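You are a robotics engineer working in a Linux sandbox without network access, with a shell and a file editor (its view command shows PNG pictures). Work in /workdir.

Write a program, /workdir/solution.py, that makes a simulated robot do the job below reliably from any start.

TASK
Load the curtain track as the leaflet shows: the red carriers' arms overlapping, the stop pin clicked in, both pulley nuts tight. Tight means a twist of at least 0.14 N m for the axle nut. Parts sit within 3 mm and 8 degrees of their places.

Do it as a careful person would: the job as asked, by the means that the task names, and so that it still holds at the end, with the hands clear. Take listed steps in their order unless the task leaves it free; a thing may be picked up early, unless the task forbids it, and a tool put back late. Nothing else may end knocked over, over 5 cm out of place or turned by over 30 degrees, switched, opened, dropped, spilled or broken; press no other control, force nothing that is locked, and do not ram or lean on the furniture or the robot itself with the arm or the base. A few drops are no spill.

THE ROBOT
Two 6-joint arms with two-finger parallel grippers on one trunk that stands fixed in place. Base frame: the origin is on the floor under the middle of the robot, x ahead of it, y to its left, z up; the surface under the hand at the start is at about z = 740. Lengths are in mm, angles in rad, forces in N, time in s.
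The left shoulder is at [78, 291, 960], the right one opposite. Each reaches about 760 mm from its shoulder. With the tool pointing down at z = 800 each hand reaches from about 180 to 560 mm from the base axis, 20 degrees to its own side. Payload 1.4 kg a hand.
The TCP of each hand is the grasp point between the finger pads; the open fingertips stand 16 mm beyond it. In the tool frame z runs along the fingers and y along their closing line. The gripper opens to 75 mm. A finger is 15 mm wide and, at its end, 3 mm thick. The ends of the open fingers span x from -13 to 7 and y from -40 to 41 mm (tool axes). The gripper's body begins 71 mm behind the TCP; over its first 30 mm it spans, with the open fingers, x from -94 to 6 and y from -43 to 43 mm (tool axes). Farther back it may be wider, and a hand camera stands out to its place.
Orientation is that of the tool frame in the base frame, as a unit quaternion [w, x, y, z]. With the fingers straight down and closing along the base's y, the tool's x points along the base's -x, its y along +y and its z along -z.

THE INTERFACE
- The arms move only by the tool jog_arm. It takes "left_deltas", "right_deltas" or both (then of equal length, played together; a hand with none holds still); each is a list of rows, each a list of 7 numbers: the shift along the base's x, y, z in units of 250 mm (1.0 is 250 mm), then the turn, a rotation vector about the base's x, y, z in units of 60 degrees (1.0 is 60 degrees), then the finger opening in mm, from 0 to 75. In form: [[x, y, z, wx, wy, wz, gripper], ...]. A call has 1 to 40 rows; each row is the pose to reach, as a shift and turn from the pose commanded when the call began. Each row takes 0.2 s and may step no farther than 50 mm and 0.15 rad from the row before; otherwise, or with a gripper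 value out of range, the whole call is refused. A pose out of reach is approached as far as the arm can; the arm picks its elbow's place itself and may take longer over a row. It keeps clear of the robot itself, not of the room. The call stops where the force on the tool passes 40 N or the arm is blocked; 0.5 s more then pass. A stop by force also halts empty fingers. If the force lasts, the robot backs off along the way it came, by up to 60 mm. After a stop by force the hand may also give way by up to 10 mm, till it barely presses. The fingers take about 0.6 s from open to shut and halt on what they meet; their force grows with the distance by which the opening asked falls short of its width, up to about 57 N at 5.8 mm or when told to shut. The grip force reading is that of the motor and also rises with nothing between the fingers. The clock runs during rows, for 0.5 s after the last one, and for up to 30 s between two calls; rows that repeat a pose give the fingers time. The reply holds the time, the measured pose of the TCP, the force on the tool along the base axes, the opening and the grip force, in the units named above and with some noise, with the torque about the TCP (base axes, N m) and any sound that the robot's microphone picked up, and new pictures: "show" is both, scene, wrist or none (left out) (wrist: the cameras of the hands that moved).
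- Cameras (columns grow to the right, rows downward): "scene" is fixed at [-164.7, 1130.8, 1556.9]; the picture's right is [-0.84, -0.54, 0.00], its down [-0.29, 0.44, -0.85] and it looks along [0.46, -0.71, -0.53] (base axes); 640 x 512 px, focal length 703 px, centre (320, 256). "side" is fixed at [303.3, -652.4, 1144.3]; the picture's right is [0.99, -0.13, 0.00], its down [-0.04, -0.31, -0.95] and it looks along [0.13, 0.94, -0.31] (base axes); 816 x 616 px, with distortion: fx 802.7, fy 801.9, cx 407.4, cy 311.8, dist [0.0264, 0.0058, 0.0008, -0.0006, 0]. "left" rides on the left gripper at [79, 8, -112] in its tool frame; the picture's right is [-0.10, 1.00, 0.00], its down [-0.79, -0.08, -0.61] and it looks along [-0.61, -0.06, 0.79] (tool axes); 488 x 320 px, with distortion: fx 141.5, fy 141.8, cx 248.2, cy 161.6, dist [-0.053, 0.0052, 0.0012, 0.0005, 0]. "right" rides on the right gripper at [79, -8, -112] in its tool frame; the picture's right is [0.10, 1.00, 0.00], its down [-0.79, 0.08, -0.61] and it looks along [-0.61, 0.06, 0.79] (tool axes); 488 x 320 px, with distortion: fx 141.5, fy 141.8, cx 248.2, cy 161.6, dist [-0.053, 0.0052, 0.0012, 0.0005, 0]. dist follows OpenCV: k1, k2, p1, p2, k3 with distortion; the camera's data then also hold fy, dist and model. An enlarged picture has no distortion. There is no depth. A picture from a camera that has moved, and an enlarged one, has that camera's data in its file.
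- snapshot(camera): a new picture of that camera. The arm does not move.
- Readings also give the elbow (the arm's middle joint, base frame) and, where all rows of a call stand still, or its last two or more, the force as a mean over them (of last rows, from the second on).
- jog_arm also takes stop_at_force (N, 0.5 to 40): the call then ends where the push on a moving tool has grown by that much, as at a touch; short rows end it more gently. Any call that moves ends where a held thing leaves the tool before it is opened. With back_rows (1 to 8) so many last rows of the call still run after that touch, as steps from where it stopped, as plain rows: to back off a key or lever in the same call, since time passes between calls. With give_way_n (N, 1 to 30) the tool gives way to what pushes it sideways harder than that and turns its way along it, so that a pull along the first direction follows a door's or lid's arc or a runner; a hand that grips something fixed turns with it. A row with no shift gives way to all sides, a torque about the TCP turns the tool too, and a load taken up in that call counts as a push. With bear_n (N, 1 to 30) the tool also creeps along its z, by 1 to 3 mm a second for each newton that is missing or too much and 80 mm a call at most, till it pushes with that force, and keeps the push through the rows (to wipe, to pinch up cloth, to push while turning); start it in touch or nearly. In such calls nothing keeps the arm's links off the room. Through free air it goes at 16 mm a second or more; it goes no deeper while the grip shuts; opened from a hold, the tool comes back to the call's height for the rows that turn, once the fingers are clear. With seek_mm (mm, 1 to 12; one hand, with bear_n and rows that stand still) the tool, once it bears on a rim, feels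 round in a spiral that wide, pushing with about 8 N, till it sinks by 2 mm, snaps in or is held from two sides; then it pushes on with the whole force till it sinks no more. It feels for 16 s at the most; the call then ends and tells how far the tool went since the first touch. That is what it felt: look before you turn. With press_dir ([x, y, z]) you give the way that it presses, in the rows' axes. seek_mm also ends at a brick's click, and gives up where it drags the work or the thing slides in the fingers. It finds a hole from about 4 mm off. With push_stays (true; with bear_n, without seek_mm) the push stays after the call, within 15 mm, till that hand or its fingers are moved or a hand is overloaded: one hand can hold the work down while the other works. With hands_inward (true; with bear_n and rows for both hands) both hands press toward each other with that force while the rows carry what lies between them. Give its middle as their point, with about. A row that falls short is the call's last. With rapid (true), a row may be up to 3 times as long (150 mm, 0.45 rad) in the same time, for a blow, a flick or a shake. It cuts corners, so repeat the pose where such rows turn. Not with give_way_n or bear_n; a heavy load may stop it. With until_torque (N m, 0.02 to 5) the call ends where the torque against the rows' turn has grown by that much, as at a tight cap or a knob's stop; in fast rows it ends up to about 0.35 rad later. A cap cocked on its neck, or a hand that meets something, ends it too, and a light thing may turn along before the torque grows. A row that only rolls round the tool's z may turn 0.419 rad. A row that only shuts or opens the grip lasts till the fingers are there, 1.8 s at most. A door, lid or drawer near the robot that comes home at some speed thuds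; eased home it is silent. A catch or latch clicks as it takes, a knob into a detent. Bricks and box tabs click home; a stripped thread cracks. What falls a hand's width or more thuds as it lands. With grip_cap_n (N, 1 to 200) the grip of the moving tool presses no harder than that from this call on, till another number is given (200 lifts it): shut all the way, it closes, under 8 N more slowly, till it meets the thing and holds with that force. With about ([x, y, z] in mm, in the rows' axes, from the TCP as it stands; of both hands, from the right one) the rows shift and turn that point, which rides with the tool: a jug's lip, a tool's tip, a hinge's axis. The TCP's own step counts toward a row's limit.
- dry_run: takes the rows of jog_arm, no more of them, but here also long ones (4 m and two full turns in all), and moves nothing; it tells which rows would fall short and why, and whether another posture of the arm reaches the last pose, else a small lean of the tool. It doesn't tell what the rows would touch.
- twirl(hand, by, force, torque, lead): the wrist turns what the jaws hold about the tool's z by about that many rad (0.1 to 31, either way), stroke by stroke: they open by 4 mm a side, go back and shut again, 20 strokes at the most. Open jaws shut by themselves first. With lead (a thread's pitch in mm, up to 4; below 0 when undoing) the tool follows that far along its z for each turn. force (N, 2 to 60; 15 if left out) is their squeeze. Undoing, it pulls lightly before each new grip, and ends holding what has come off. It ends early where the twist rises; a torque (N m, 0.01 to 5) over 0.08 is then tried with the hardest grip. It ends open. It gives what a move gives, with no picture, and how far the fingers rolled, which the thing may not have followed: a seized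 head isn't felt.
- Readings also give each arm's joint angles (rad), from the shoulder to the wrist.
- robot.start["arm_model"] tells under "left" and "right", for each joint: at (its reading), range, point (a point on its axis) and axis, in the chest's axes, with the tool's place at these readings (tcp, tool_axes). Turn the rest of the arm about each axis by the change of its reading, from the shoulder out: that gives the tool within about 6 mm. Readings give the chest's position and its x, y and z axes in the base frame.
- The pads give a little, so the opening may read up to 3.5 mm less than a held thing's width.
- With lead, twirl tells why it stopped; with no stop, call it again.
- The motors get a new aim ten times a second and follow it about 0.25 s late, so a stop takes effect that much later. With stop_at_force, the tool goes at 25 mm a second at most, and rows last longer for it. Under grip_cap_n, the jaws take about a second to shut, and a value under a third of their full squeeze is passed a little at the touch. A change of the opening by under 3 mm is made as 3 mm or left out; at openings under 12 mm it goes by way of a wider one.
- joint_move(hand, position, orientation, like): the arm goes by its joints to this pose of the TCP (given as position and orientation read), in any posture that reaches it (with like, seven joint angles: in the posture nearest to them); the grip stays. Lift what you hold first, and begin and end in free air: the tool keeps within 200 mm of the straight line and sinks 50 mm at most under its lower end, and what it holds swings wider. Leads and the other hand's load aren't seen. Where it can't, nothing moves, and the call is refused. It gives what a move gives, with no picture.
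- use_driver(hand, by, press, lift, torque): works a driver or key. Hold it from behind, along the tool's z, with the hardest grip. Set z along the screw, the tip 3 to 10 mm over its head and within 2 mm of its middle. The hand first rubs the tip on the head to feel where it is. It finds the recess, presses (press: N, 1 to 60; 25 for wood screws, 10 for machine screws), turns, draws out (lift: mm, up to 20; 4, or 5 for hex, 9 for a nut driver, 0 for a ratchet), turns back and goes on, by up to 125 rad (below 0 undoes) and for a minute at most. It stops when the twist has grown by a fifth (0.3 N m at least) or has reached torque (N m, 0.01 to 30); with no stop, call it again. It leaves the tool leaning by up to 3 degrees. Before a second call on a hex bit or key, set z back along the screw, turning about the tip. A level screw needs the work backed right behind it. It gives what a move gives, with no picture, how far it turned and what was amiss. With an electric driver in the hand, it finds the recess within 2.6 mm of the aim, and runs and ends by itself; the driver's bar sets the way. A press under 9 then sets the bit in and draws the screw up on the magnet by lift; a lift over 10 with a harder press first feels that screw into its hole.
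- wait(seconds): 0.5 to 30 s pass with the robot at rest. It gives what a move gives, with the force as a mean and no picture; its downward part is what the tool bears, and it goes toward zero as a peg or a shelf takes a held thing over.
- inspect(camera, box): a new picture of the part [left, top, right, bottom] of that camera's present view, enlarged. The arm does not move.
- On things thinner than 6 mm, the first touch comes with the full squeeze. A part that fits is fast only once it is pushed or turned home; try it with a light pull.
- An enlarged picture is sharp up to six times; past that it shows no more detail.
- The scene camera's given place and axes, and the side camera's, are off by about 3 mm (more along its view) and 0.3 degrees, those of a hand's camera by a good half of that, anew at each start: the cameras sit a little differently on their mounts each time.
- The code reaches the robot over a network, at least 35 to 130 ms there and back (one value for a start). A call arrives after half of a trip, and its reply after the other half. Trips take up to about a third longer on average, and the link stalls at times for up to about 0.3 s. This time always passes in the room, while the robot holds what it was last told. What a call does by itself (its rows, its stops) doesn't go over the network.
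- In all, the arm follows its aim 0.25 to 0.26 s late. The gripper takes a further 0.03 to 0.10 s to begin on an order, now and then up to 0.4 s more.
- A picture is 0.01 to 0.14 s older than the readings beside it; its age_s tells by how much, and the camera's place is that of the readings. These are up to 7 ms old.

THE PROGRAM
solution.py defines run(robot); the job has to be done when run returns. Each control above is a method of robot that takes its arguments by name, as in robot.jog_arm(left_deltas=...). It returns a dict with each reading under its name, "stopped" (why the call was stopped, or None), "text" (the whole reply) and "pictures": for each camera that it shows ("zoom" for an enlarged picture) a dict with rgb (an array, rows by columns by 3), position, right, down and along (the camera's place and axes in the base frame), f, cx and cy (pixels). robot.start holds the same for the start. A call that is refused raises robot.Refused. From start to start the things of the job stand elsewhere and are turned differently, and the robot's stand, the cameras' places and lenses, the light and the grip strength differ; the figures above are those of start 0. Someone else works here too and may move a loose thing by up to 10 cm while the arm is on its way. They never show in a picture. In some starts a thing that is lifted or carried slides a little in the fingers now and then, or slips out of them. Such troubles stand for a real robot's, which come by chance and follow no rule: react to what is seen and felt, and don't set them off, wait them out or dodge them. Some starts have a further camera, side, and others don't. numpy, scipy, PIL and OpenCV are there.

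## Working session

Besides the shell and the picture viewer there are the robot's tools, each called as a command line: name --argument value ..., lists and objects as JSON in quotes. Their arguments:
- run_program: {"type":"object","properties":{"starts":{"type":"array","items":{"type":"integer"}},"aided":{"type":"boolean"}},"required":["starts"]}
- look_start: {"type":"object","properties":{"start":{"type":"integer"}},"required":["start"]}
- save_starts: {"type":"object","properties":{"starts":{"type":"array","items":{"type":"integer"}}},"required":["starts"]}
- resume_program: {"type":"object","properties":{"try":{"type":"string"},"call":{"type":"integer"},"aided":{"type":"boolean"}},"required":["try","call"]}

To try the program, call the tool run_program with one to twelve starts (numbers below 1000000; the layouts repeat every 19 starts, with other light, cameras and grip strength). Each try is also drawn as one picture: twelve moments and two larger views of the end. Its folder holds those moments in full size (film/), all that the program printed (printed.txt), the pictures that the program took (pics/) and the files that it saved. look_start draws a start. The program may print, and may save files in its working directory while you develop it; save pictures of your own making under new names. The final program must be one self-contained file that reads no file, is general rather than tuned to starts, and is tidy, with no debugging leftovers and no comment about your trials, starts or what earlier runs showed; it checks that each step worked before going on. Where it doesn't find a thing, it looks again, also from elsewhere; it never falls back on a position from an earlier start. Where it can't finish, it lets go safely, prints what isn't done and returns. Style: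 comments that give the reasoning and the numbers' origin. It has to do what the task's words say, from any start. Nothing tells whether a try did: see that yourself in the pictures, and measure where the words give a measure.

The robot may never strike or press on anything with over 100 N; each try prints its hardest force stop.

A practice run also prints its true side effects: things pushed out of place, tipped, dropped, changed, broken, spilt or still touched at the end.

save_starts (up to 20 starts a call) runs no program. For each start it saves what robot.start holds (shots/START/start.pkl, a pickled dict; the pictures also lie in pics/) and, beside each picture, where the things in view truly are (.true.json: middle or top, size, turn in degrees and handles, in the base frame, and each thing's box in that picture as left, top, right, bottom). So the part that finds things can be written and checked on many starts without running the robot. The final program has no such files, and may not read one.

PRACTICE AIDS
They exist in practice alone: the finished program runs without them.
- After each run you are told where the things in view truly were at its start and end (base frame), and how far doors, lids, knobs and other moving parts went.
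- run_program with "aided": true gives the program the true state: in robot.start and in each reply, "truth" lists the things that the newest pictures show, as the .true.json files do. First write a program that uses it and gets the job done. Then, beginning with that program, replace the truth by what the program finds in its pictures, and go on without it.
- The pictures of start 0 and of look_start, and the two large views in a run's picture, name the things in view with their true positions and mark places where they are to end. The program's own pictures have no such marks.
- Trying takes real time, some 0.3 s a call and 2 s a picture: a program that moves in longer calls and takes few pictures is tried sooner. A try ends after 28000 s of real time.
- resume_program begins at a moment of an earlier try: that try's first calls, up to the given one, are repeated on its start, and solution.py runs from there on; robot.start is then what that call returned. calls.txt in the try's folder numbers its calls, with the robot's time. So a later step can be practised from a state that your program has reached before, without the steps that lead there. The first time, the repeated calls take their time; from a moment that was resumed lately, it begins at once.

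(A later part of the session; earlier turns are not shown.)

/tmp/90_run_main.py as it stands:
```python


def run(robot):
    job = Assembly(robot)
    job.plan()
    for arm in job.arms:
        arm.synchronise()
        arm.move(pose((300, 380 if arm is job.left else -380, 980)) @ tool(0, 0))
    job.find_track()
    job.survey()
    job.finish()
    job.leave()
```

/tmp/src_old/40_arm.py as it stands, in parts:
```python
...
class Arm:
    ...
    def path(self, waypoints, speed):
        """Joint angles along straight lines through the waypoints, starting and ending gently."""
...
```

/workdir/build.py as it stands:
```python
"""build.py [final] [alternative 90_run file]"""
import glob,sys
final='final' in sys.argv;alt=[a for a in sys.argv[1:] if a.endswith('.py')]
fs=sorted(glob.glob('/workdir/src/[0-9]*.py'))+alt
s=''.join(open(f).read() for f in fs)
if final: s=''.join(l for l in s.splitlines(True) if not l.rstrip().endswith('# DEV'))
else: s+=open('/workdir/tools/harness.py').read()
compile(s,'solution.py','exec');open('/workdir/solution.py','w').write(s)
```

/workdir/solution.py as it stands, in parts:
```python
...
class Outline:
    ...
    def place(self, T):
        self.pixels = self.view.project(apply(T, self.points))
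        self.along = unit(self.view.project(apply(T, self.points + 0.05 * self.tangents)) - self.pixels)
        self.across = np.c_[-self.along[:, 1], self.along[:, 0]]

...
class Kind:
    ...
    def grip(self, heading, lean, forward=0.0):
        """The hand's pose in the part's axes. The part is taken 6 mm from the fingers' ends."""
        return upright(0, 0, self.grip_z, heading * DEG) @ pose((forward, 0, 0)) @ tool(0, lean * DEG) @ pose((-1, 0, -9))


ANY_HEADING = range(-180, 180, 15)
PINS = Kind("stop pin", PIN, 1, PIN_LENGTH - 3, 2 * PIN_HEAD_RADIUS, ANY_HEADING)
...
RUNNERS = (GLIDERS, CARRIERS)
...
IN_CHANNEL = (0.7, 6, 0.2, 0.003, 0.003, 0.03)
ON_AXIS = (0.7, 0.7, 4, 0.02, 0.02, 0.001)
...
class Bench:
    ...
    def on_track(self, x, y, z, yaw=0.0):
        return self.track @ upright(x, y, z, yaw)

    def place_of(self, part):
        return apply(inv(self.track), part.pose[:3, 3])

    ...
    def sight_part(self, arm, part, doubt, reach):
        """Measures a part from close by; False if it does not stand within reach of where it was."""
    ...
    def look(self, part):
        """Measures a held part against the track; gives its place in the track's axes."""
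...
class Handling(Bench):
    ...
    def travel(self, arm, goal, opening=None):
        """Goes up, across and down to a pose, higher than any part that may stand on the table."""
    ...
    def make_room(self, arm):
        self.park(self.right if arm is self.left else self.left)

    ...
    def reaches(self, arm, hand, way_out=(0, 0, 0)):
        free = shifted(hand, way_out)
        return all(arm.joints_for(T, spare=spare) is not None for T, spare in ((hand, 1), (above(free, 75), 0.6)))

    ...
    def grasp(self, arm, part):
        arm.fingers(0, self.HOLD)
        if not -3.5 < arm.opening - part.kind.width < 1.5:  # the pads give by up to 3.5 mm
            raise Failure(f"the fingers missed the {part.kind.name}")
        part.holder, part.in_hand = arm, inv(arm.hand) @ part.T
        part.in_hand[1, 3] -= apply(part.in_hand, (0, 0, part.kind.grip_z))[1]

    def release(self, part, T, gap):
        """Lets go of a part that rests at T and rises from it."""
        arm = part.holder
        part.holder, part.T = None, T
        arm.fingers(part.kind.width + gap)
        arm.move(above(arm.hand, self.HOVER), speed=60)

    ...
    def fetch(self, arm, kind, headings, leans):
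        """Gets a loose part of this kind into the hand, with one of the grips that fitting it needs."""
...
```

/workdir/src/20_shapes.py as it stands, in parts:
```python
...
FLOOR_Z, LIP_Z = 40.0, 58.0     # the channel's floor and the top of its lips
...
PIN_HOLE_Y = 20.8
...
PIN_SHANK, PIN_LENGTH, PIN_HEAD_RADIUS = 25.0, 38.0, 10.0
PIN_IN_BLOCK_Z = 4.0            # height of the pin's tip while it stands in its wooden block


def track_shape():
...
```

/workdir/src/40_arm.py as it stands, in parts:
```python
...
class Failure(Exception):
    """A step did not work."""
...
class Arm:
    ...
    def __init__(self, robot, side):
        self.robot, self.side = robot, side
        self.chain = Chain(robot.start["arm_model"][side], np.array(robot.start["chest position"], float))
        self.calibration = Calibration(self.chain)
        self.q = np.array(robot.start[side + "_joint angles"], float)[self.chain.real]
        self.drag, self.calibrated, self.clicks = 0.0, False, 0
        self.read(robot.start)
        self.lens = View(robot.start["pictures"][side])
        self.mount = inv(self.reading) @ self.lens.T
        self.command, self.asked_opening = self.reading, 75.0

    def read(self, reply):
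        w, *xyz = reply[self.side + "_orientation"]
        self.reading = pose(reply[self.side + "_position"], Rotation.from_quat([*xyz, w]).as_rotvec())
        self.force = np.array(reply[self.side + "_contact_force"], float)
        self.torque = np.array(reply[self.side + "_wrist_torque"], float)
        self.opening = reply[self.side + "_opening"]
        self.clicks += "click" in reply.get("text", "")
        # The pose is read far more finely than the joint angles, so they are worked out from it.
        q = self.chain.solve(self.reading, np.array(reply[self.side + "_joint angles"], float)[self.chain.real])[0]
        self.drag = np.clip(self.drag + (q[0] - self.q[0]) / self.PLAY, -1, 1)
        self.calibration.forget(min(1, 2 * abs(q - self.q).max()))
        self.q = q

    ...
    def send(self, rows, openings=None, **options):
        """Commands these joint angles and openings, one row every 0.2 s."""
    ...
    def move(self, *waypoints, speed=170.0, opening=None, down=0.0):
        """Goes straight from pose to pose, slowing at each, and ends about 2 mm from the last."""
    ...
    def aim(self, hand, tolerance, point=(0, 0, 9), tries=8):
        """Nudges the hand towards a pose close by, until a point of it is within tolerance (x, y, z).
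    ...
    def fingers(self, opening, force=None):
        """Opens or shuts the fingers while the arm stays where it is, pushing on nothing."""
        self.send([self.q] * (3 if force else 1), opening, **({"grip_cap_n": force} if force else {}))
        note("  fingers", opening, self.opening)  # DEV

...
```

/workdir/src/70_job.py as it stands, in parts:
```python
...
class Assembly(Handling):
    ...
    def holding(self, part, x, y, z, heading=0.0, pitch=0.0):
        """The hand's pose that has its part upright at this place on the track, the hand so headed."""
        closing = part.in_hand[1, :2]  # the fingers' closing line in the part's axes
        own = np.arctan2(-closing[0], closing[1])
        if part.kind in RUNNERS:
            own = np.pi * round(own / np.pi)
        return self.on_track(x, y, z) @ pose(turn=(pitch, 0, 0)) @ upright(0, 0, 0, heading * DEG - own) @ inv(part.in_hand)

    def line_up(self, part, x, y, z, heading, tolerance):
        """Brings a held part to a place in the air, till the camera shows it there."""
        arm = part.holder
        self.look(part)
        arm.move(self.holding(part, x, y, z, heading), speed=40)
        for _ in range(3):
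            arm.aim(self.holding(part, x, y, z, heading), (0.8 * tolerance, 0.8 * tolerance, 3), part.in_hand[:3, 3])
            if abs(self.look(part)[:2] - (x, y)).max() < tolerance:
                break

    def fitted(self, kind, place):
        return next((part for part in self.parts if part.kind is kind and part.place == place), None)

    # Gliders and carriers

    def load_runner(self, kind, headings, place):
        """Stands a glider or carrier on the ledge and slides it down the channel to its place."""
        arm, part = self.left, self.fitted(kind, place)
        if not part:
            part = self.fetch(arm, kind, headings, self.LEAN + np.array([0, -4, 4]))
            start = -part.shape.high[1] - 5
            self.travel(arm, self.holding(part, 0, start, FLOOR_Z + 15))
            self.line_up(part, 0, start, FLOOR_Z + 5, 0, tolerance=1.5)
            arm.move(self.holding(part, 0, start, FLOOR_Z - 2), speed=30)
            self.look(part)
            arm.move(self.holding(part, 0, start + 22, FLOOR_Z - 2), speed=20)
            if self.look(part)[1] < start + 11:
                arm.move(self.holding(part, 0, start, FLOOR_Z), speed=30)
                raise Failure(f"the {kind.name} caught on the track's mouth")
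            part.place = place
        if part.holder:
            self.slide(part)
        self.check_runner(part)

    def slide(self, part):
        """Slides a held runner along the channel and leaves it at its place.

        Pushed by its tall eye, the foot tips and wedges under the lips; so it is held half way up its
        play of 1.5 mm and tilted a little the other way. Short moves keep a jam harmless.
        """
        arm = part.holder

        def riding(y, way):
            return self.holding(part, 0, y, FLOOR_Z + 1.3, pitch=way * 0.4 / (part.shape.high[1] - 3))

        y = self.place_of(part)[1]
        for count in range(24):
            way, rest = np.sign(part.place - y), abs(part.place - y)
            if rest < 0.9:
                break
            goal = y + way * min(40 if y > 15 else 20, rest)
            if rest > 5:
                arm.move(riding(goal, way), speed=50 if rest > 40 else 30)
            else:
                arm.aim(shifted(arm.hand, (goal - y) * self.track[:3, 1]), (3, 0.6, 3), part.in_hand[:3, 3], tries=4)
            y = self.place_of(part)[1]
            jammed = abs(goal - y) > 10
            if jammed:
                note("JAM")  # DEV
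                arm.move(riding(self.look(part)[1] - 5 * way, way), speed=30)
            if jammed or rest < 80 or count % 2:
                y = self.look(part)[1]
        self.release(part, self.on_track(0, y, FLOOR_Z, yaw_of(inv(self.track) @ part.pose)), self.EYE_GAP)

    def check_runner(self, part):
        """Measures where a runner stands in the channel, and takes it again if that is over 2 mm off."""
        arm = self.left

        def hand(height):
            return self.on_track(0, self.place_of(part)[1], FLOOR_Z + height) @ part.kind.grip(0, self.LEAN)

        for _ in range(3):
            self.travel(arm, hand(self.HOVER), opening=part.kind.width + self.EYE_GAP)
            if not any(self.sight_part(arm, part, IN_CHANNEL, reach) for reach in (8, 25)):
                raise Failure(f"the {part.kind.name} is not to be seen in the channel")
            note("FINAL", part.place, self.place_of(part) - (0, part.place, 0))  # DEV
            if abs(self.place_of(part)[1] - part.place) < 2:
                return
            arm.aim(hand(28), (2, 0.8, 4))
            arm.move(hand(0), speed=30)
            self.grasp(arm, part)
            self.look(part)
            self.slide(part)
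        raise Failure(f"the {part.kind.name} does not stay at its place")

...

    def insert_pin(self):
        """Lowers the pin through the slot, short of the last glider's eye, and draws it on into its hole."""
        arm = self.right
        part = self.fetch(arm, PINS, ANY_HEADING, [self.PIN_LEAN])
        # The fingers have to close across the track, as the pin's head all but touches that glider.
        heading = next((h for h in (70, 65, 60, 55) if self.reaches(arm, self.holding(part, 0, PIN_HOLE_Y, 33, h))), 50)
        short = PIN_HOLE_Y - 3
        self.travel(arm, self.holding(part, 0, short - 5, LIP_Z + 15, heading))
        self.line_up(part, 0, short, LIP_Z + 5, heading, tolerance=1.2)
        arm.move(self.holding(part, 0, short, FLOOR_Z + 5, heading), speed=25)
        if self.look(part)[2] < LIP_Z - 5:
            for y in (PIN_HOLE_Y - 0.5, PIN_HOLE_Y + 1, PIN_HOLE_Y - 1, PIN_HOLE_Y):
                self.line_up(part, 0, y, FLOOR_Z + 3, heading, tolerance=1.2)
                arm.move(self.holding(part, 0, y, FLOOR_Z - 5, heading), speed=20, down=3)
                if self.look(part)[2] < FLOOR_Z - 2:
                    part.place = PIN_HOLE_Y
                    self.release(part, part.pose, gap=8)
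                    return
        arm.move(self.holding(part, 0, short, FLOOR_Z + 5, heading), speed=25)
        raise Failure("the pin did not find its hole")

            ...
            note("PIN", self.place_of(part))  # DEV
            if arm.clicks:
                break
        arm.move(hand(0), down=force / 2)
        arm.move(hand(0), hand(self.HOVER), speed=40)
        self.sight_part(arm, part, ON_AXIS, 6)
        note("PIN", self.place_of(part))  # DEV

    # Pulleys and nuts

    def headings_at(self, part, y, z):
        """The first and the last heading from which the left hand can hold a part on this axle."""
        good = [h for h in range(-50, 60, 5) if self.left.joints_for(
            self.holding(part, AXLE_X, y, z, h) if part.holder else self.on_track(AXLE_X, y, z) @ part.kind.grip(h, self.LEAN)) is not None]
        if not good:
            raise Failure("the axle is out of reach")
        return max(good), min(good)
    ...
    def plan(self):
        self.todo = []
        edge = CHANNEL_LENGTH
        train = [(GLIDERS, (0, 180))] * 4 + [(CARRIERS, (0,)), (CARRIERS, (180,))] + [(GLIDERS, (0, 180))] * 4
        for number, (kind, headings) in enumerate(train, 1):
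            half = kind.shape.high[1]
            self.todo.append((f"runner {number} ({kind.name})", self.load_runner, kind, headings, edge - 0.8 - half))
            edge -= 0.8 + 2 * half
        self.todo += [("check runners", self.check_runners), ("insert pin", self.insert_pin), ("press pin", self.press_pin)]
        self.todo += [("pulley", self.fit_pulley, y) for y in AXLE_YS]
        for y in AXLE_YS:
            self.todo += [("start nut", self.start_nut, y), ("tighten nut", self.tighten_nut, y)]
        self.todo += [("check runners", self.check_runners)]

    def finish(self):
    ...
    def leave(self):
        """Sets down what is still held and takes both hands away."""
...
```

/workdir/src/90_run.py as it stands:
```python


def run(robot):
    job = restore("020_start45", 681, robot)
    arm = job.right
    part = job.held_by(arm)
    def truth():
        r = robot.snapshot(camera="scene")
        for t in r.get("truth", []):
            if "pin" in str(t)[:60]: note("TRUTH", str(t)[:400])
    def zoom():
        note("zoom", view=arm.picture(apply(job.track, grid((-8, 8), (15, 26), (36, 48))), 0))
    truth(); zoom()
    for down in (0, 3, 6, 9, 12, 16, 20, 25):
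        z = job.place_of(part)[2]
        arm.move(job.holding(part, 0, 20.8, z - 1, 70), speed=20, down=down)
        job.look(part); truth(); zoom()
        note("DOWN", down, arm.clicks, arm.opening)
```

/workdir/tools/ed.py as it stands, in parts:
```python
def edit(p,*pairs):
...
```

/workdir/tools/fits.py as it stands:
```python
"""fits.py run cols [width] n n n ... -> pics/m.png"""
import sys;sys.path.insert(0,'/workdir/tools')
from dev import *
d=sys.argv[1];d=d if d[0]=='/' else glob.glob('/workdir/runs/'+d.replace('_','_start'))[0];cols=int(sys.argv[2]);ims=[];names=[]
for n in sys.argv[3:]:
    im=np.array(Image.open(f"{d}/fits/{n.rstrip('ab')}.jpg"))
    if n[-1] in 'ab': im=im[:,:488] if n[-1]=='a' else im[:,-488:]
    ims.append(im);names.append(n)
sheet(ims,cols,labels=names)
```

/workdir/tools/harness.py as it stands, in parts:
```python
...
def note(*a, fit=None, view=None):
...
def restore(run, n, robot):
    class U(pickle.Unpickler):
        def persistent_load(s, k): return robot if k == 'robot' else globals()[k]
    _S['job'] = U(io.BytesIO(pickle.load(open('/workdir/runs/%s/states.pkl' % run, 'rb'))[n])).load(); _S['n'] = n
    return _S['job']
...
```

View /workdir/start0/pics/000_side.png

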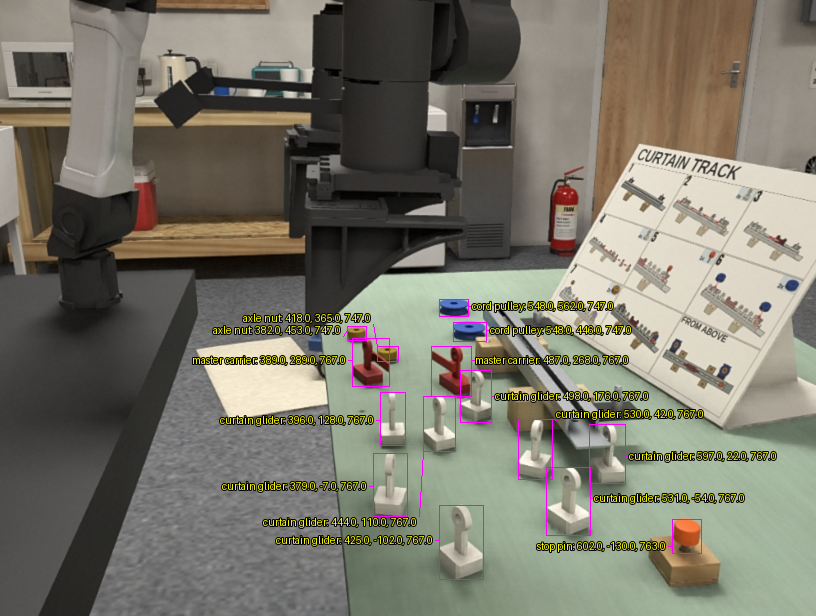

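```bash
cd /workdir && cp /tmp/90_run_main.py src/90_run.py && grep -B3 -A1 "missed the carrier" runs/020_start47/dev.txt | cut -c1-120; for r in 45 46 47; do grep "fingers 0" runs/020_start$r/dev.txt | awk '{printf "%s ", $5}'; echo; grep -c JAM runs/020_start$r/dev.txt; grep FINAL runs/020_start$r/dev.txt | awk '{printf "%s ", $6}'; echo; done; awk '/STEP runner 1 /{f=1} /STEP runner 2 /{f=0} f' runs/020_start46/dev.txt | grep -v "sight\|held" | cut -c1-110 | head -90; cat tools/ed.py
```

```text
402 420s part [-0.5 -0.1 -0.1 -0.0 -0.1 -0.1] 0.78 381 #190
403 422s   aim 1 [1.2 -0.4 0.7] [0.7 -0.1 -0.5] 
404 424s   fingers 0 21.60 
404 424s FAILURE the fingers missed the carrier 
405 425s   fingers 29.60 29.60 
21.10 19.50 19.50 21.10 21.10 21.40 21.10 20.50 20.20 20.50 21.10 19.50 21.80 20.80 18.60 18.60 
0
-1.0 -0.1 -0.6 -0.2 -0.1 -0.2 -1.1 -0.8 0.1 -0.7 -0.1 -0.0 -0.6 -0.3 -0.1 -0.2 -0.8 -0.4 0.0 -0.7 
21.00 21.00 21.20 21.00 19.20 19.50 19.80 19.50 19.80 20.00 21.00 18.80 0.00 
0
-0.6 0.1 0.1 0.1 -0.3 -0.1 -0.2 -0.8 -0.7 -1.0 -0.5 0.1 0.1 0.1 -0.3 -0.1 0.2 -0.7 -0.6 -1.0 
19.50 21.10 21.00 19.80 20.70 19.70 21.60 20.60 19.50 21.10 19.20 19.20 26.90 20.10 18.80 18.80 18.80 
1
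-0.8 -1.0 0.4 -0.8 -0.1 -1.2 -0.6 -1.0 -1.0 -0.7 -0.3 -0.3 0.4 -0.7 -0.2 -0.7 -0.6 -1.0 -1.0 -0.8 
26 46s STEP runner 1 (glider) 
27 60s   move 6 [-0.2 0.4 1.3] [1.0 0.4 1.0] 
28 64s   move 11 [0.0 0.4 0.3] [-3.1 -0.9 -0.4] 
31 70s   move 24 [2.0 0.3 0.9] [-2.3 -1.4 -0.4] 
34 75s   move 18 [0.6 0.5 2.7] [0.1 0.3 0.5] 
35 77s   move 6 [-0.3 -0.6 -0.6] [-2.9 0.1 -0.7] 
38 79s   move 7 [-1.1 -0.3 0.2] [-1.2 0.9 0.4] 
41 84s   move 16 [2.4 -1.3 0.2] [-3.7 0.3 -0.2] 
44 88s   move 16 [0.1 -0.0 -0.8] [0.1 -0.7 0.3] 
46 88s spot 4 [319.5 157.2 740.1] -89.25 1.94 0.20 
46 88s spot 4 [319.6 146.8 739.8] -89.29 1.88 0.19 
46 88s spot 4 [319.6 163.1 740.3] -89.90 1.88 0.19 
46 88s spot 4 [323.6 -69.7 739.5] -0.56 1.78 0.17 
46 88s spot 4 [319.6 137.6 739.7] -89.69 1.75 0.23 
46 88s spot 4 [321.5 170.5 739.9] 0.75 1.69 0.16 
46 88s spot 4 [319.7 131.8 739.9] -88.90 1.41 0.24 
46 88s spot 4 [319.8 113.0 739.9] -90.06 1.06 0.24 
46 88s spot 4 [320.4 92.6 739.6] 91.59 1.00 0.20 
46 88s spot 4 [320.2 104.5 739.9] -88.27 1.00 0.20 
46 88s spot 4 [604.1 16.8 740.1] -21.81 1.00 0.53 
46 88s TAKE left glider [462.3 193.7 740.0] -25.09 5.79 16.00 6.00 
47 98s   move 11 [-1.4 0.8 -1.6] [-0.3 0.3 0.0] 
49 98s part [-0.1 -0.1 -0.1 0.0 -0.1 0.8] 0.86 173 #16
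50 100s   move 2 [-2.5 0.8 -1.9] [0.1 0.9 1.3] 
51 101s   move 4 [-1.6 0.3 -1.6] [-0.8 0.2 0.7] 
53 101s part [0.2 -0.0 -0.1 0.0 -0.0 0.1] 0.75 231 #18
54 103s   aim 1 [-0.4 0.2 -0.5] [-0.1 -0.1 -0.2] 
55 104s   fingers 0 21.00 
56 106s   move 6 [-0.5 -0.1 1.0] [0.8 0.2 -1.7] 
58 106s AT [-117.4 145.9 70.9] [-0.0 -0.4] -24.38 
59 109s   move 10 [0.4 0.9 1.6] [0.2 -0.1 -0.7] 
61 109s AT [0.7 -19.0 55.9] [-0.1 0.1] 0.25 
62 111s   move 3 [-1.0 1.0 -1.1] [-1.1 0.4 -0.7] 
63 112s   aim 1 [-1.1 1.0 -0.3] [1.5 -0.5 -0.7] 
65 112s AT [-1.7 -18.2 43.5] [0.4 -0.1] 0.57 
67 114s   aim 2 [0.5 -0.8 -1.0] [1.0 -1.0 -0.6] 
69 114s AT [0.6 -20.8 44.5] [0.1 0.3] -0.30 
70 116s   move 3 [-0.1 0.3 2.2] [-0.3 -0.5 0.7] 
72 116s AT [0.3 -19.8 40.6] [-0.1 0.1] -0.09 
73 119s   move 7 [1.3 -4.7 3.2] [1.4 -1.3 1.1] 
75 119s AT [1.2 -3.8 40.4] [-0.1 0.6] -0.22 
76 121s   move 3 [-0.8 -0.6 -0.4] [2.6 -1.9 -1.3] 
77 123s   move 6 [-0.4 -1.4 -1.3] [0.6 -0.4 0.6] 
79 123s AT [-0.4 53.2 40.2] [1.0 -0.9] 0.27 
80 126s   move 6 [-0.2 -2.5 -0.9] [-0.3 -0.1 -0.1] 
81 128s   move 6 [0.1 -1.7 -0.9] [0.3 -0.2 -0.1] 
83 128s AT [-0.1 127.2 40.3] [0.4 -0.5] -0.14 
84 130s   move 6 [0.5 -2.2 -0.8] [1.5 -0.5 0.8] 
85 132s   move 6 [0.1 -1.8 -1.3] [1.1 -0.2 0.9] 
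87 132s AT [0.1 201.6 40.3] [0.1 -0.2] -0.18 
88 135s   move 6 [0.5 -0.9 -1.3] [-0.6 0.0 0.1] 
89 137s   move 6 [0.9 -0.4 -1.0] [0.8 -0.5 -0.1] 
91 137s AT [0.9 278.6 40.2] [0.4 -0.5] 0.29 
92 140s   move 6 [-0.5 -1.2 -0.4] [-0.2 0.5 -0.2] 
94 140s AT [-0.6 316.5 41.0] [0.2 -1.1] 0.15 
95 142s   move 6 [-0.7 -3.7 0.1] [0.6 -0.8 -1.6] 
97 142s AT [-0.9 339.1 41.0] [-0.0 -0.6] -0.05 
98 144s   move 3 [-1.2 -2.4 -0.3] [0.4 -0.9 -1.4] 
100 144s AT [-1.4 341.2 40.9] [-0.0 -0.9] -0.12 
104 148s   aim 3 [-0.3 -2.6 -0.4] [1.3 -0.8 -0.5] 
106 148s AT [-1.2 341.3 40.8] [-0.1 -0.8] 0.13 
110 152s   aim 3 [0.2 -2.9 -0.1] [1.7 -0.3 -0.9] 
112 152s AT [-1.1 341.3 40.7] [-0.2 -0.7] 0.08 
116 156s   aim 3 [0.0 -2.9 0.0] [-0.1 -0.5 -1.0] 
118 156s AT [-1.1 341.2 40.8] [-0.3 -0.6] -0.13 
122 160s   aim 3 [0.1 -3.0 0.4] [1.0 0.3 -1.5] 
124 160s AT [-1.2 341.3 40.8] [-0.3 -0.7] -0.08 
128 164s   aim 3 [-0.1 -2.9 -0.2] [0.1 -0.5 -1.4] 
130 164s AT [-1.1 341.3 40.8] [-0.4 -0.7] -0.06 
134 168s   aim 3 [-0.0 -2.4 0.1] [0.6 0.4 -0.7] 
136 168s AT [-1.1 341.3 40.8] [-0.3 -0.6] -0.11 
140 172s   aim 3 [-0.0 -1.2 -0.1] [0.5 0.3 0.1] 
142 172s AT [-0.8 343.0 40.7] [-0.3 -0.7] 0.11 
146 176s   aim 3 [1.2 -0.3 -0.2] [0.1 -0.2 0.0] 
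148 176s AT [0.1 343.8 40.5] [-0.5 -0.6] 0.36 
149 178s   fingers 26.50 26.00 
150 180s   move 5 [-0.8 -0.2 -1.5] [-0.6 0.8 -0.7] 
151 181s   move 3 [-1.2 -0.7 -1.4] [-2.4 0.3 0.4] 
153 181s part [0.1 -0.2 0.0 -0.0 0.0 -0.2] 0.80 107 #62
153 181s FINAL 344.20 [0.1 -0.6 40.0] 
def edit(p,*pairs):
    p='/workdir/'+p;s=open(p).read()
    for x in pairs:
        if len(x)==2:
            assert x[0] in s,(p,x[0]);s=s.replace(*x)
        else:
            a=s.index(x[0]);b=s.index(x[1],a) if x[1] else len(s);s=s[:a]+x[2]+s[b:]
    open(p,'w').write(s)
```

```bash
cd /workdir && cat > /tmp/e.py <<'E'
import sys;sys.path.insert(0,'tools')
from ed import edit
edit('src/40_arm.py',
('''        self.send([self.q] * (3 if force else 1), opening, **({"grip_cap_n": force} if force else {}))
''','''        cap = {"grip_cap_n": force} if force else {}
        # A row that moves only the fingers lasts till they are there; a grip gets time to build up.
        self.send([self.q] * (4 if force else 2), [self.asked_opening] + [opening] * (3 if force else 1), **cap)
'''),
("self.drag, self.calibrated, self.clicks = 0.0, False, 0","self.drag, self.calibrated = 0.0, False"),
('''        self.clicks += "click" in reply.get("text", "")\n''',''))
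edit('src/20_shapes.py',
("PIN_IN_BLOCK_Z = 4.0            # height of the pin's tip while it stands in its wooden block\n",
 "PIN_IN_BLOCK_Z = 4.0            # height of the pin's tip while it stands in its wooden block\nPIN_HOME_Z = LIP_Z - PIN_SHANK  # and when it is clicked in, its head on the lips\n"))
edit('src/70_job.py',
("(3, 0.6, 3), part.in_hand[:3, 3], tries=4)","(3, 0.6, 3), part.in_hand[:3, 3])"),
("    def insert_pin(self):","    # Pulleys and nuts",'''    def pin_heading(self):
        """The fingers have to close across the track, as the pin's head all but touches the last glider."""
        home = self.on_track(0, PIN_HOLE_Y, PIN_HOME_Z)
        return next((h for h in (70, 65, 60, 55) if self.reaches(self.right, home @ PINS.grip(h, self.PIN_LEAN))), 50)

    def insert_pin(self):
        """Lowers the pin through the slot, short of the last glider's eye, and draws it on to its hole."""
        arm, heading, short = self.right, self.pin_heading(), PIN_HOLE_Y - 3
        part = self.fetch(arm, PINS, ANY_HEADING, [self.PIN_LEAN])
        self.travel(arm, self.holding(part, 0, short - 5, LIP_Z + 15, heading))
        self.line_up(part, 0, short, LIP_Z + 5, heading, tolerance=1.2)
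        arm.move(self.holding(part, 0, short, FLOOR_Z + 7, heading), speed=25)
        if self.look(part)[2] > LIP_Z - 5:
            raise Failure("the pin did not pass the slot")
        part.place = PIN_HOLE_Y
        self.line_up(part, 0, PIN_HOLE_Y - 0.5, FLOOR_Z + 6, heading, tolerance=1.2)
        return part

    def fit_pin(self):
        """Bears down on the pin, harder each time, till its catch gives way and it jumps home by 7 mm."""
        arm, heading = self.right, self.pin_heading()
        part = self.fitted(PINS, PIN_HOLE_Y) or self.insert_pin()
        if not part.holder:
            self.take_again(arm, part, heading, self.PIN_LEAN, gap=10)
        arm.fingers(0, 200)
        z = self.look(part)[2]
        for force in range(2, 36, 4):
            if z < PIN_HOME_Z + 3:
                break
            arm.move(self.holding(part, 0, PIN_HOLE_Y, min(z, FLOOR_Z + 3) - 1, heading), speed=20, down=force)
            z = self.look(part)[2]
        self.release(part, self.on_track(0, PIN_HOLE_Y, z), gap=10)
        if not self.sight_part(arm, part, ON_AXIS, 6) or self.place_of(part)[2] > PIN_HOME_Z + 3:
            raise Failure("the pin has not clicked in")
        note("PIN", self.place_of(part))  # DEV

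'''),
('''("insert pin", self.insert_pin), ("press pin", self.press_pin)]''','''("stop pin", self.fit_pin)]'''),
('''    # Gliders and carriers
''','''    def over(self, part, heading, lean, height):
        """The hand's pose for a part that is in or on the track, so far above where it would grip."""
        return self.on_track(*self.place_of(part) + (0, 0, height)) @ part.kind.grip(heading, lean)

    def examine(self, arm, part, heading, lean, gap):
        """Measures a part that is in or on the track, from above it; gives its place."""
        self.make_room(arm)
        self.travel(arm, self.over(part, heading, lean, self.HOVER), opening=part.kind.width + gap)
        if not any(self.sight_part(arm, part, IN_CHANNEL if part.kind in RUNNERS else ON_AXIS, reach) for reach in (8, 25)):
            raise Failure(f"the {part.kind.name} is not to be seen on the track")
        return self.place_of(part)

    def take_again(self, arm, part, heading, lean, gap):
        self.examine(arm, part, heading, lean, gap)
        arm.aim(self.over(part, heading, lean, 28), (1.5, 0.8, 4))
        arm.move(self.over(part, heading, lean, 0), speed=30)
        self.grasp(arm, part)
        self.look(part)

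    # Gliders and carriers
'''),
('''        arm = self.left

        def hand(height):
            return self.on_track(0, self.place_of(part)[1]''','''            self.slide(part)
        raise Failure(f"the {part.kind.name} does not stay''','''        for _ in range(3):
            y = self.examine(self.left, part, 0, self.LEAN, self.EYE_GAP)[1]
            note("FINAL", part.place, self.place_of(part) - (0, part.place, 0))  # DEV
            if abs(y - part.place) < 2:
                return
            self.take_again(self.left, part, 0, self.LEAN, self.EYE_GAP)
'''))
E
python /tmp/e.py && cat > /tmp/r.py <<'E'


def run(robot):
    job = restore("020_start45", 639, robot)
    job.plan(); job.todo = job.todo[11:]
    job.finish()
    job.leave()
E
sed -i 's/def persistent_load(s, k): return robot if k == .robot. else globals()\[k\]/&/' tools/harness.py; cat >> tools/harness.py <<'E'
for _n in ('press_pin',):
    if not hasattr(Assembly, _n): setattr(Assembly, _n, None)
E
python build.py /tmp/r.py; grep -n "def run" solution.py
```

```text
257:def runner_shape(length, paint, with_arm):
1541:def run(robot):
1553:def run(robot):
1617:def run(robot):
```

resume_program --try "020_start45" --call 639

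```text
start 45: the program ran to its end; ended at 1596 s after 623 calls; force stops 0; side effects: none; picture: runs/022_start45/film.png
truly, at the start (base frame, mm): curtain glider middle [414.0, 141.0, 767.0], turned -109.0 degrees; curtain glider middle [367.0, 59.0, 767.0], turned -86.0 degrees; curtain glider middle [528.0, 19.0, 767.0], turned -118.0 degrees; curtain glider middle [466.0, -156.0, 767.0], turned -72.0 degrees; master carrier middle [533.0, 238.0, 767.0], turned -122.0 degrees; master carrier middle [430.0, 247.0, 767.0], turned 92.0 degrees; curtain glider middle [508.0, 158.0, 767.0], turned -67.0 degrees; curtain glider middle [419.0, 74.0, 767.0], turned -91.0 degrees; curtain glider middle [491.0, 74.0, 767.0], turned -66.0 degrees; curtain glider middle [564.0, -60.0, 767.0], turned -60.0 degrees; cord pulley middle [510.0, 388.0, 747.0], turned -82.0 degrees; cord pulley middle [497.0, 530.0, 747.0], turned -73.0 degrees; stop pin middle [602.0, -130.0, 763.0], turned -90.0 degrees; axle nut middle [424.0, 370.0, 747.0], turned -152.0 degrees; axle nut middle [400.0, 424.0, 747.0], turned 171.0 degrees
truly, at the end (base frame, mm): curtain glider middle [576.0, 358.0, 808.0], turned -90.0 degrees; curtain glider middle [578.0, 177.0, 808.0], turned -90.0 degrees; curtain glider middle [577.0, 147.0, 808.0], turned -90.0 degrees; curtain glider middle [577.0, 85.0, 808.0], turned -91.0 degrees; master carrier middle [577.0, 247.0, 808.0], turned -89.0 degrees; master carrier middle [578.0, 226.0, 808.0], turned 90.0 degrees; curtain glider middle [577.0, 389.0, 808.0], turned -92.0 degrees; curtain glider middle [576.0, 327.0, 808.0], turned -89.0 degrees; curtain glider middle [578.0, 296.0, 808.0], turned -89.0 degrees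; curtain glider middle [578.0, 115.0, 808.0], turned -90.0 degrees; cord pulley middle [630.0, 84.0, 788.0], turned -93.0 degrees; cord pulley middle [630.0, 375.0, 788.0], turned -83.0 degrees; stop pin middle [577.0, 66.0, 794.0], turned -28.0 degrees; axle nut middle [629.0, 85.0, 803.0], turned -150.0 degrees; axle nut middle [629.0, 375.0, 803.0], turned -145.0 degrees
stop pin: the pin has not clicked in
pulley: the pulley does not sit in the fingers as it did
pulley: the pulley does not sit in the fingers as it did
pulley: the pulley does not sit in the fingers as it did
```

```bash
cd /workdir && grep -v "sight\|  move\|  aim\|  fing" runs/022_start45/dev.txt | cut -c1-120 | awk '/STEP start nut/{exit} 1' | grep -v "held.* 0\.[6-9][0-9] [0-9]* #"; grep "fingers 0" runs/022_start45/dev.txt | awk '{printf "%s ", $5}'
```

```text
639 0s STEP stop pin 
639 0s TAKE right stop pin [606.5 -135.6 744.0] -4.49 5.88 16.00 6.00 
643 677s part [-0.1 -0.1 -0.8 0.1 0.1 -2.5] 0.90 48 #2
647 681s part [0.6 0.1 -0.5 0.0 0.1 -1.2] 0.88 72 #4
652 688s AT [23.8 -176.6 72.4] [-1.2 -0.1] -8.13 
656 693s AT [2.3 10.2 70.7] [0.2 0.6] 53.65 
661 698s AT [0.2 16.9 62.6] [0.0 -0.4] 54.43 
664 700s AT [0.4 16.4 46.7] [0.3 0.2] 54.08 
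666 700s AT [0.4 16.4 46.7] [0.2 0.2] 54.07 
669 703s AT [0.6 19.4 45.6] [0.1 0.1] 54.19 
672 706s AT [0.7 19.4 45.6] [0.1 0.0] 54.28 
675 708s AT [-0.8 17.3 39.9] [0.8 0.5] 53.87 
678 710s AT [-0.4 17.8 39.6] [0.6 0.2] 53.88 
681 712s AT [-0.4 18.0 39.5] [0.5 0.2] 53.87 
684 714s AT [-0.3 18.3 39.4] [0.6 0.4] 53.79 
687 717s AT [-0.5 17.9 39.6] [0.4 0.3] 53.80 
690 719s held [-0.1 0.2 0.8 0.2 1.0 0.0] 0.52 68 #30
690 719s AT [0.4 20.4 40.1] [0.8 0.1] 54.17 
691 721s TEXT heard: snap 
693 721s AT [1.5 25.1 33.8] [0.5 2.7] 54.80 
697 726s part [-1.3 1.3 5.1 -0.3 -1.0 0.1] 0.24 82 #34
697 726s FAILURE the pin has not clicked in 
701 729s part [2.3 -1.3 7.3 0.6 0.4 -0.2] 0.23 80 #36
703 729s part [-0.1 0.2 0.4 -0.5 -0.0 0.0] 0.78 28 #38
708 736s AT [0.3 22.0 33.7] [0.4 0.6] 0.03 
711 739s AT [0.3 22.0 33.7] [0.5 0.6] 0.05 
715 742s part [0.2 0.3 0.0 -1.1 0.4 -0.0] 0.78 71 #44
715 742s PIN [0.2 21.1 33.8] 
715 742s STEP pulley 
715 742s TAKE left pulley [501.7 524.8 740.0] -5.19 5.96 16.00 6.00 
719 752s part [0.3 -0.1 -0.6 -0.1 0.0 -1.9] 0.81 225 #46
723 755s part [-0.3 0.4 0.0 0.1 0.0 -1.1] 0.70 355 #48
727 761s AT [-82.1 482.7 68.9] [0.6 0.3] -8.40 
731 766s AT [51.5 330.2 84.5] [-0.2 0.1] -28.54 
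740 774s AT [50.8 330.1 68.0] [-0.2 0.1] -28.45 
742 774s AT [50.8 330.1 68.0] [-0.2 0.1] -28.54 
749 781s AT [52.5 330.2 59.2] [-0.2 0.0] -28.78 
752 784s AT [51.9 330.3 41.4] [0.1 0.3] -28.90 
756 788s part [0.0 -0.2 -1.2 0.2 0.2 -0.0] 0.69 81 #62
756 788s PULLEY [52.0 329.8 39.8] 
756 788s STEP pulley 
756 788s TAKE left pulley [514.7 381.7 740.0] -1.23 5.93 16.00 6.00 
760 794s part [0.7 -0.0 -0.4 -0.0 0.0 -0.4] 0.80 258 #64
764 798s part [-0.4 0.6 -0.3 -0.1 0.0 0.8] 0.67 391 #66
769 804s AT [-68.1 342.1 68.5] [0.4 0.1] -0.83 
773 810s AT [51.8 39.3 81.1] [-0.1 0.1] -29.75 
784 820s AT [52.6 39.8 71.4] [-0.4 -0.3] -30.29 
786 820s AT [52.5 39.8 71.4] [-0.4 -0.3] -30.24 
790 824s AT [51.9 40.2 58.9] [-0.1 -0.6] -30.65 
793 827s held [0.1 0.0 -0.0 0.1 -0.4 0.0] 0.47 85 #78
793 827s held [-0.6 -1.0 0.7 -3.6 -12.1 -1.0] 0.25 48 #79
793 827s held [2.7 8.0 8.2 -10.9 47.6 -0.4] 0.28 103 #80
793 827s FAILURE the pulley does not sit in the fingers as it did 
796 831s AT [52.2 39.6 41.2] [-1.0 0.3] -30.11 
800 836s AT [49.9 40.5 82.5] [0.1 -0.2] -30.06 
803 838s AT [52.0 39.3 75.2] [-0.2 0.1] -30.30 
805 838s AT [52.0 39.3 75.2] [-0.2 0.1] -30.32 
809 842s AT [50.8 39.8 60.8] [0.0 -0.2] -30.55 
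818 849s AT [52.5 40.3 58.8] [-0.3 -0.5] -30.51 
821 852s held [0.1 0.1 -0.1 0.2 0.0 -0.0] 0.48 85 #94
821 852s held [-0.5 -0.8 0.6 -2.7 -12.0 0.4] 0.26 50 #95
821 852s held [-10.3 3.8 -8.6 3.5 -6.4 -1.6] 0.35 33 #96
821 852s FAILURE the pulley does not sit in the fingers as it did 
824 856s held [0.0 0.1 -0.0 0.0 -0.0 -0.0] 0.52 86 #98
824 856s AT [52.2 39.6 42.0] [-0.5 -0.1] -30.50 
828 861s AT [51.5 39.9 84.1] [-0.4 -0.0] -30.36 
833 865s AT [51.4 40.1 71.5] [-1.2 0.1] -30.62 
835 865s AT [51.5 40.1 71.5] [-1.2 0.1] -30.58 
839 869s AT [52.4 39.8 60.1] [-0.7 0.2] -30.08 
842 872s held [0.0 0.1 -0.1 0.1 0.2 -0.0] 0.49 81 #108
842 872s held [0.9 0.3 -0.4 0.2 0.1 -0.4] 0.49 84 #109
842 872s held [7.0 3.4 6.8 0.0 -34.4 10.5] 0.46 53 #110
842 872s FAILURE the pulley does not sit in the fingers as it did 
845 876s held [0.0 0.1 -0.0 -0.0 0.2 -0.0] 0.50 84 #112
845 876s AT [52.1 39.7 42.6] [-0.4 0.1] -30.18 
849 881s AT [49.5 38.6 81.1] [0.2 -0.1] -32.82 
853 884s AT [52.2 39.8 73.2] [-0.6 -0.4] -32.27 
855 884s AT [52.2 39.8 73.2] [-0.6 -0.5] -32.23 
861 890s AT [51.5 39.9 57.2] [-1.0 0.4] -32.24 
864 893s held [-0.1 0.1 0.1 0.6 -0.3 -0.0] 0.52 80 #122
864 893s AT [52.1 39.9 40.9] [-0.7 -0.4] -32.34 
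868 897s part [-0.2 -0.3 -1.6 0.1 -0.1 -0.0] 0.59 65 #124
868 897s PULLEY [51.8 39.7 39.4] 
18.60 18.20 18.60 18.20 45.80 45.80 45.80 45.80 45.80 25.00 25.00 24.30 25.00 24.30 25.00 24.30 25.00 24.30 25.00 24.30 25.00 24.60 25.00 24.60 25.00 24.60 25.00 24.60 25.00 24.60 24.60 24.30 25.00 25.00 25.00 25.00 24.60 24.30 24.60 24.60 25.00 25.00 25.00 24.30 24.30 24.60 24.60 25.00 25.00 25.00 24.60 24.30 24.60 24.60 25.00 25.00 25.00 24.60 24.60 24.60 24.60 25.00 25.00 25.00 24.30 19.20 
```

```bash
cd /workdir && awk '$1>=669 && $1<=697' runs/022_start45/dev.txt | grep -v held | cut -c1-110; python tools/fits.py 022_45 3 20 28 32 34 38 44 60 76 78 124 62 72
```

```text
669 703s sight right [0.4 -0.2 0.2 0.0 0.0 0.0] 0.74 975 #15
669 703s AT [0.6 19.4 45.6] [0.1 0.1] 54.19 
670 706s   fingers 0 18.20 
672 706s sight right [0.1 -0.1 0.2 0.0 0.0 -0.0] 0.74 933 #17
672 706s AT [0.7 19.4 45.6] [0.1 0.0] 54.28 
673 708s   move 3 [-0.6 -3.0 -2.6] [1.4 0.0 -0.2] 
675 708s sight right [-0.6 -0.3 -0.3 0.1 -0.0 -0.0] 0.74 965 #19
675 708s AT [-0.8 17.3 39.9] [0.8 0.5] 53.87 
676 710s   move 3 [-0.4 -3.1 -1.1] [0.3 -0.9 9.3] 
678 710s sight right [-1.5 -0.3 -0.9 0.0 -0.2 -0.0] 0.72 971 #21
678 710s AT [-0.4 17.8 39.6] [0.6 0.2] 53.88 
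679 712s   move 3 [-0.6 -3.0 -1.3] [-0.3 -2.5 12.3] 
681 712s sight right [-1.9 -0.3 -1.2 -0.0 -0.2 -0.1] 0.72 966 #23
681 712s AT [-0.4 18.0 39.5] [0.5 0.2] 53.87 
682 714s   move 2 [-1.1 -2.3 -1.5] [-2.0 -2.3 17.2] 
684 714s sight right [-2.0 -1.0 -1.5 0.1 -0.3 -0.0] 0.71 975 #25
684 714s AT [-0.3 18.3 39.4] [0.6 0.4] 53.79 
685 717s   move 3 [-2.0 -3.0 -1.3] [-1.5 -2.9 20.9] 
687 717s sight right [-2.5 -1.6 -1.0 0.3 -0.3 -0.1] 0.74 971 #27
687 717s AT [-0.5 17.9 39.6] [0.4 0.3] 53.80 
688 719s   move 2 [-1.6 -1.9 -3.8] [-1.6 -1.3 22.8] 
690 719s sight right [-4.5 -1.6 -1.6 0.2 -0.6 -0.3] 0.70 928 #29
690 719s AT [0.4 20.4 40.1] [0.8 0.1] 54.17 
691 721s TEXT heard: snap 
691 721s   move 3 [-0.1 2.4 -7.0] [-0.1 -2.0 23.7] 
693 721s sight right [-1.7 -0.6 -0.0 0.2 -0.1 -0.2] 0.71 950 #31
693 721s AT [1.5 25.1 33.8] [0.5 2.7] 54.80 
694 724s   fingers 30.00 30.40 
695 726s   move 5 [-0.6 -0.5 -2.9] [0.2 -0.2 -2.0] 
697 726s sight right [7.2 4.1 1.9 -0.7 0.9 0.7] 0.16 910 #33
697 726s part [-1.3 1.3 5.1 -0.3 -1.0 0.1] 0.24 82 #34
697 726s FAILURE the pin has not clicked in 
```

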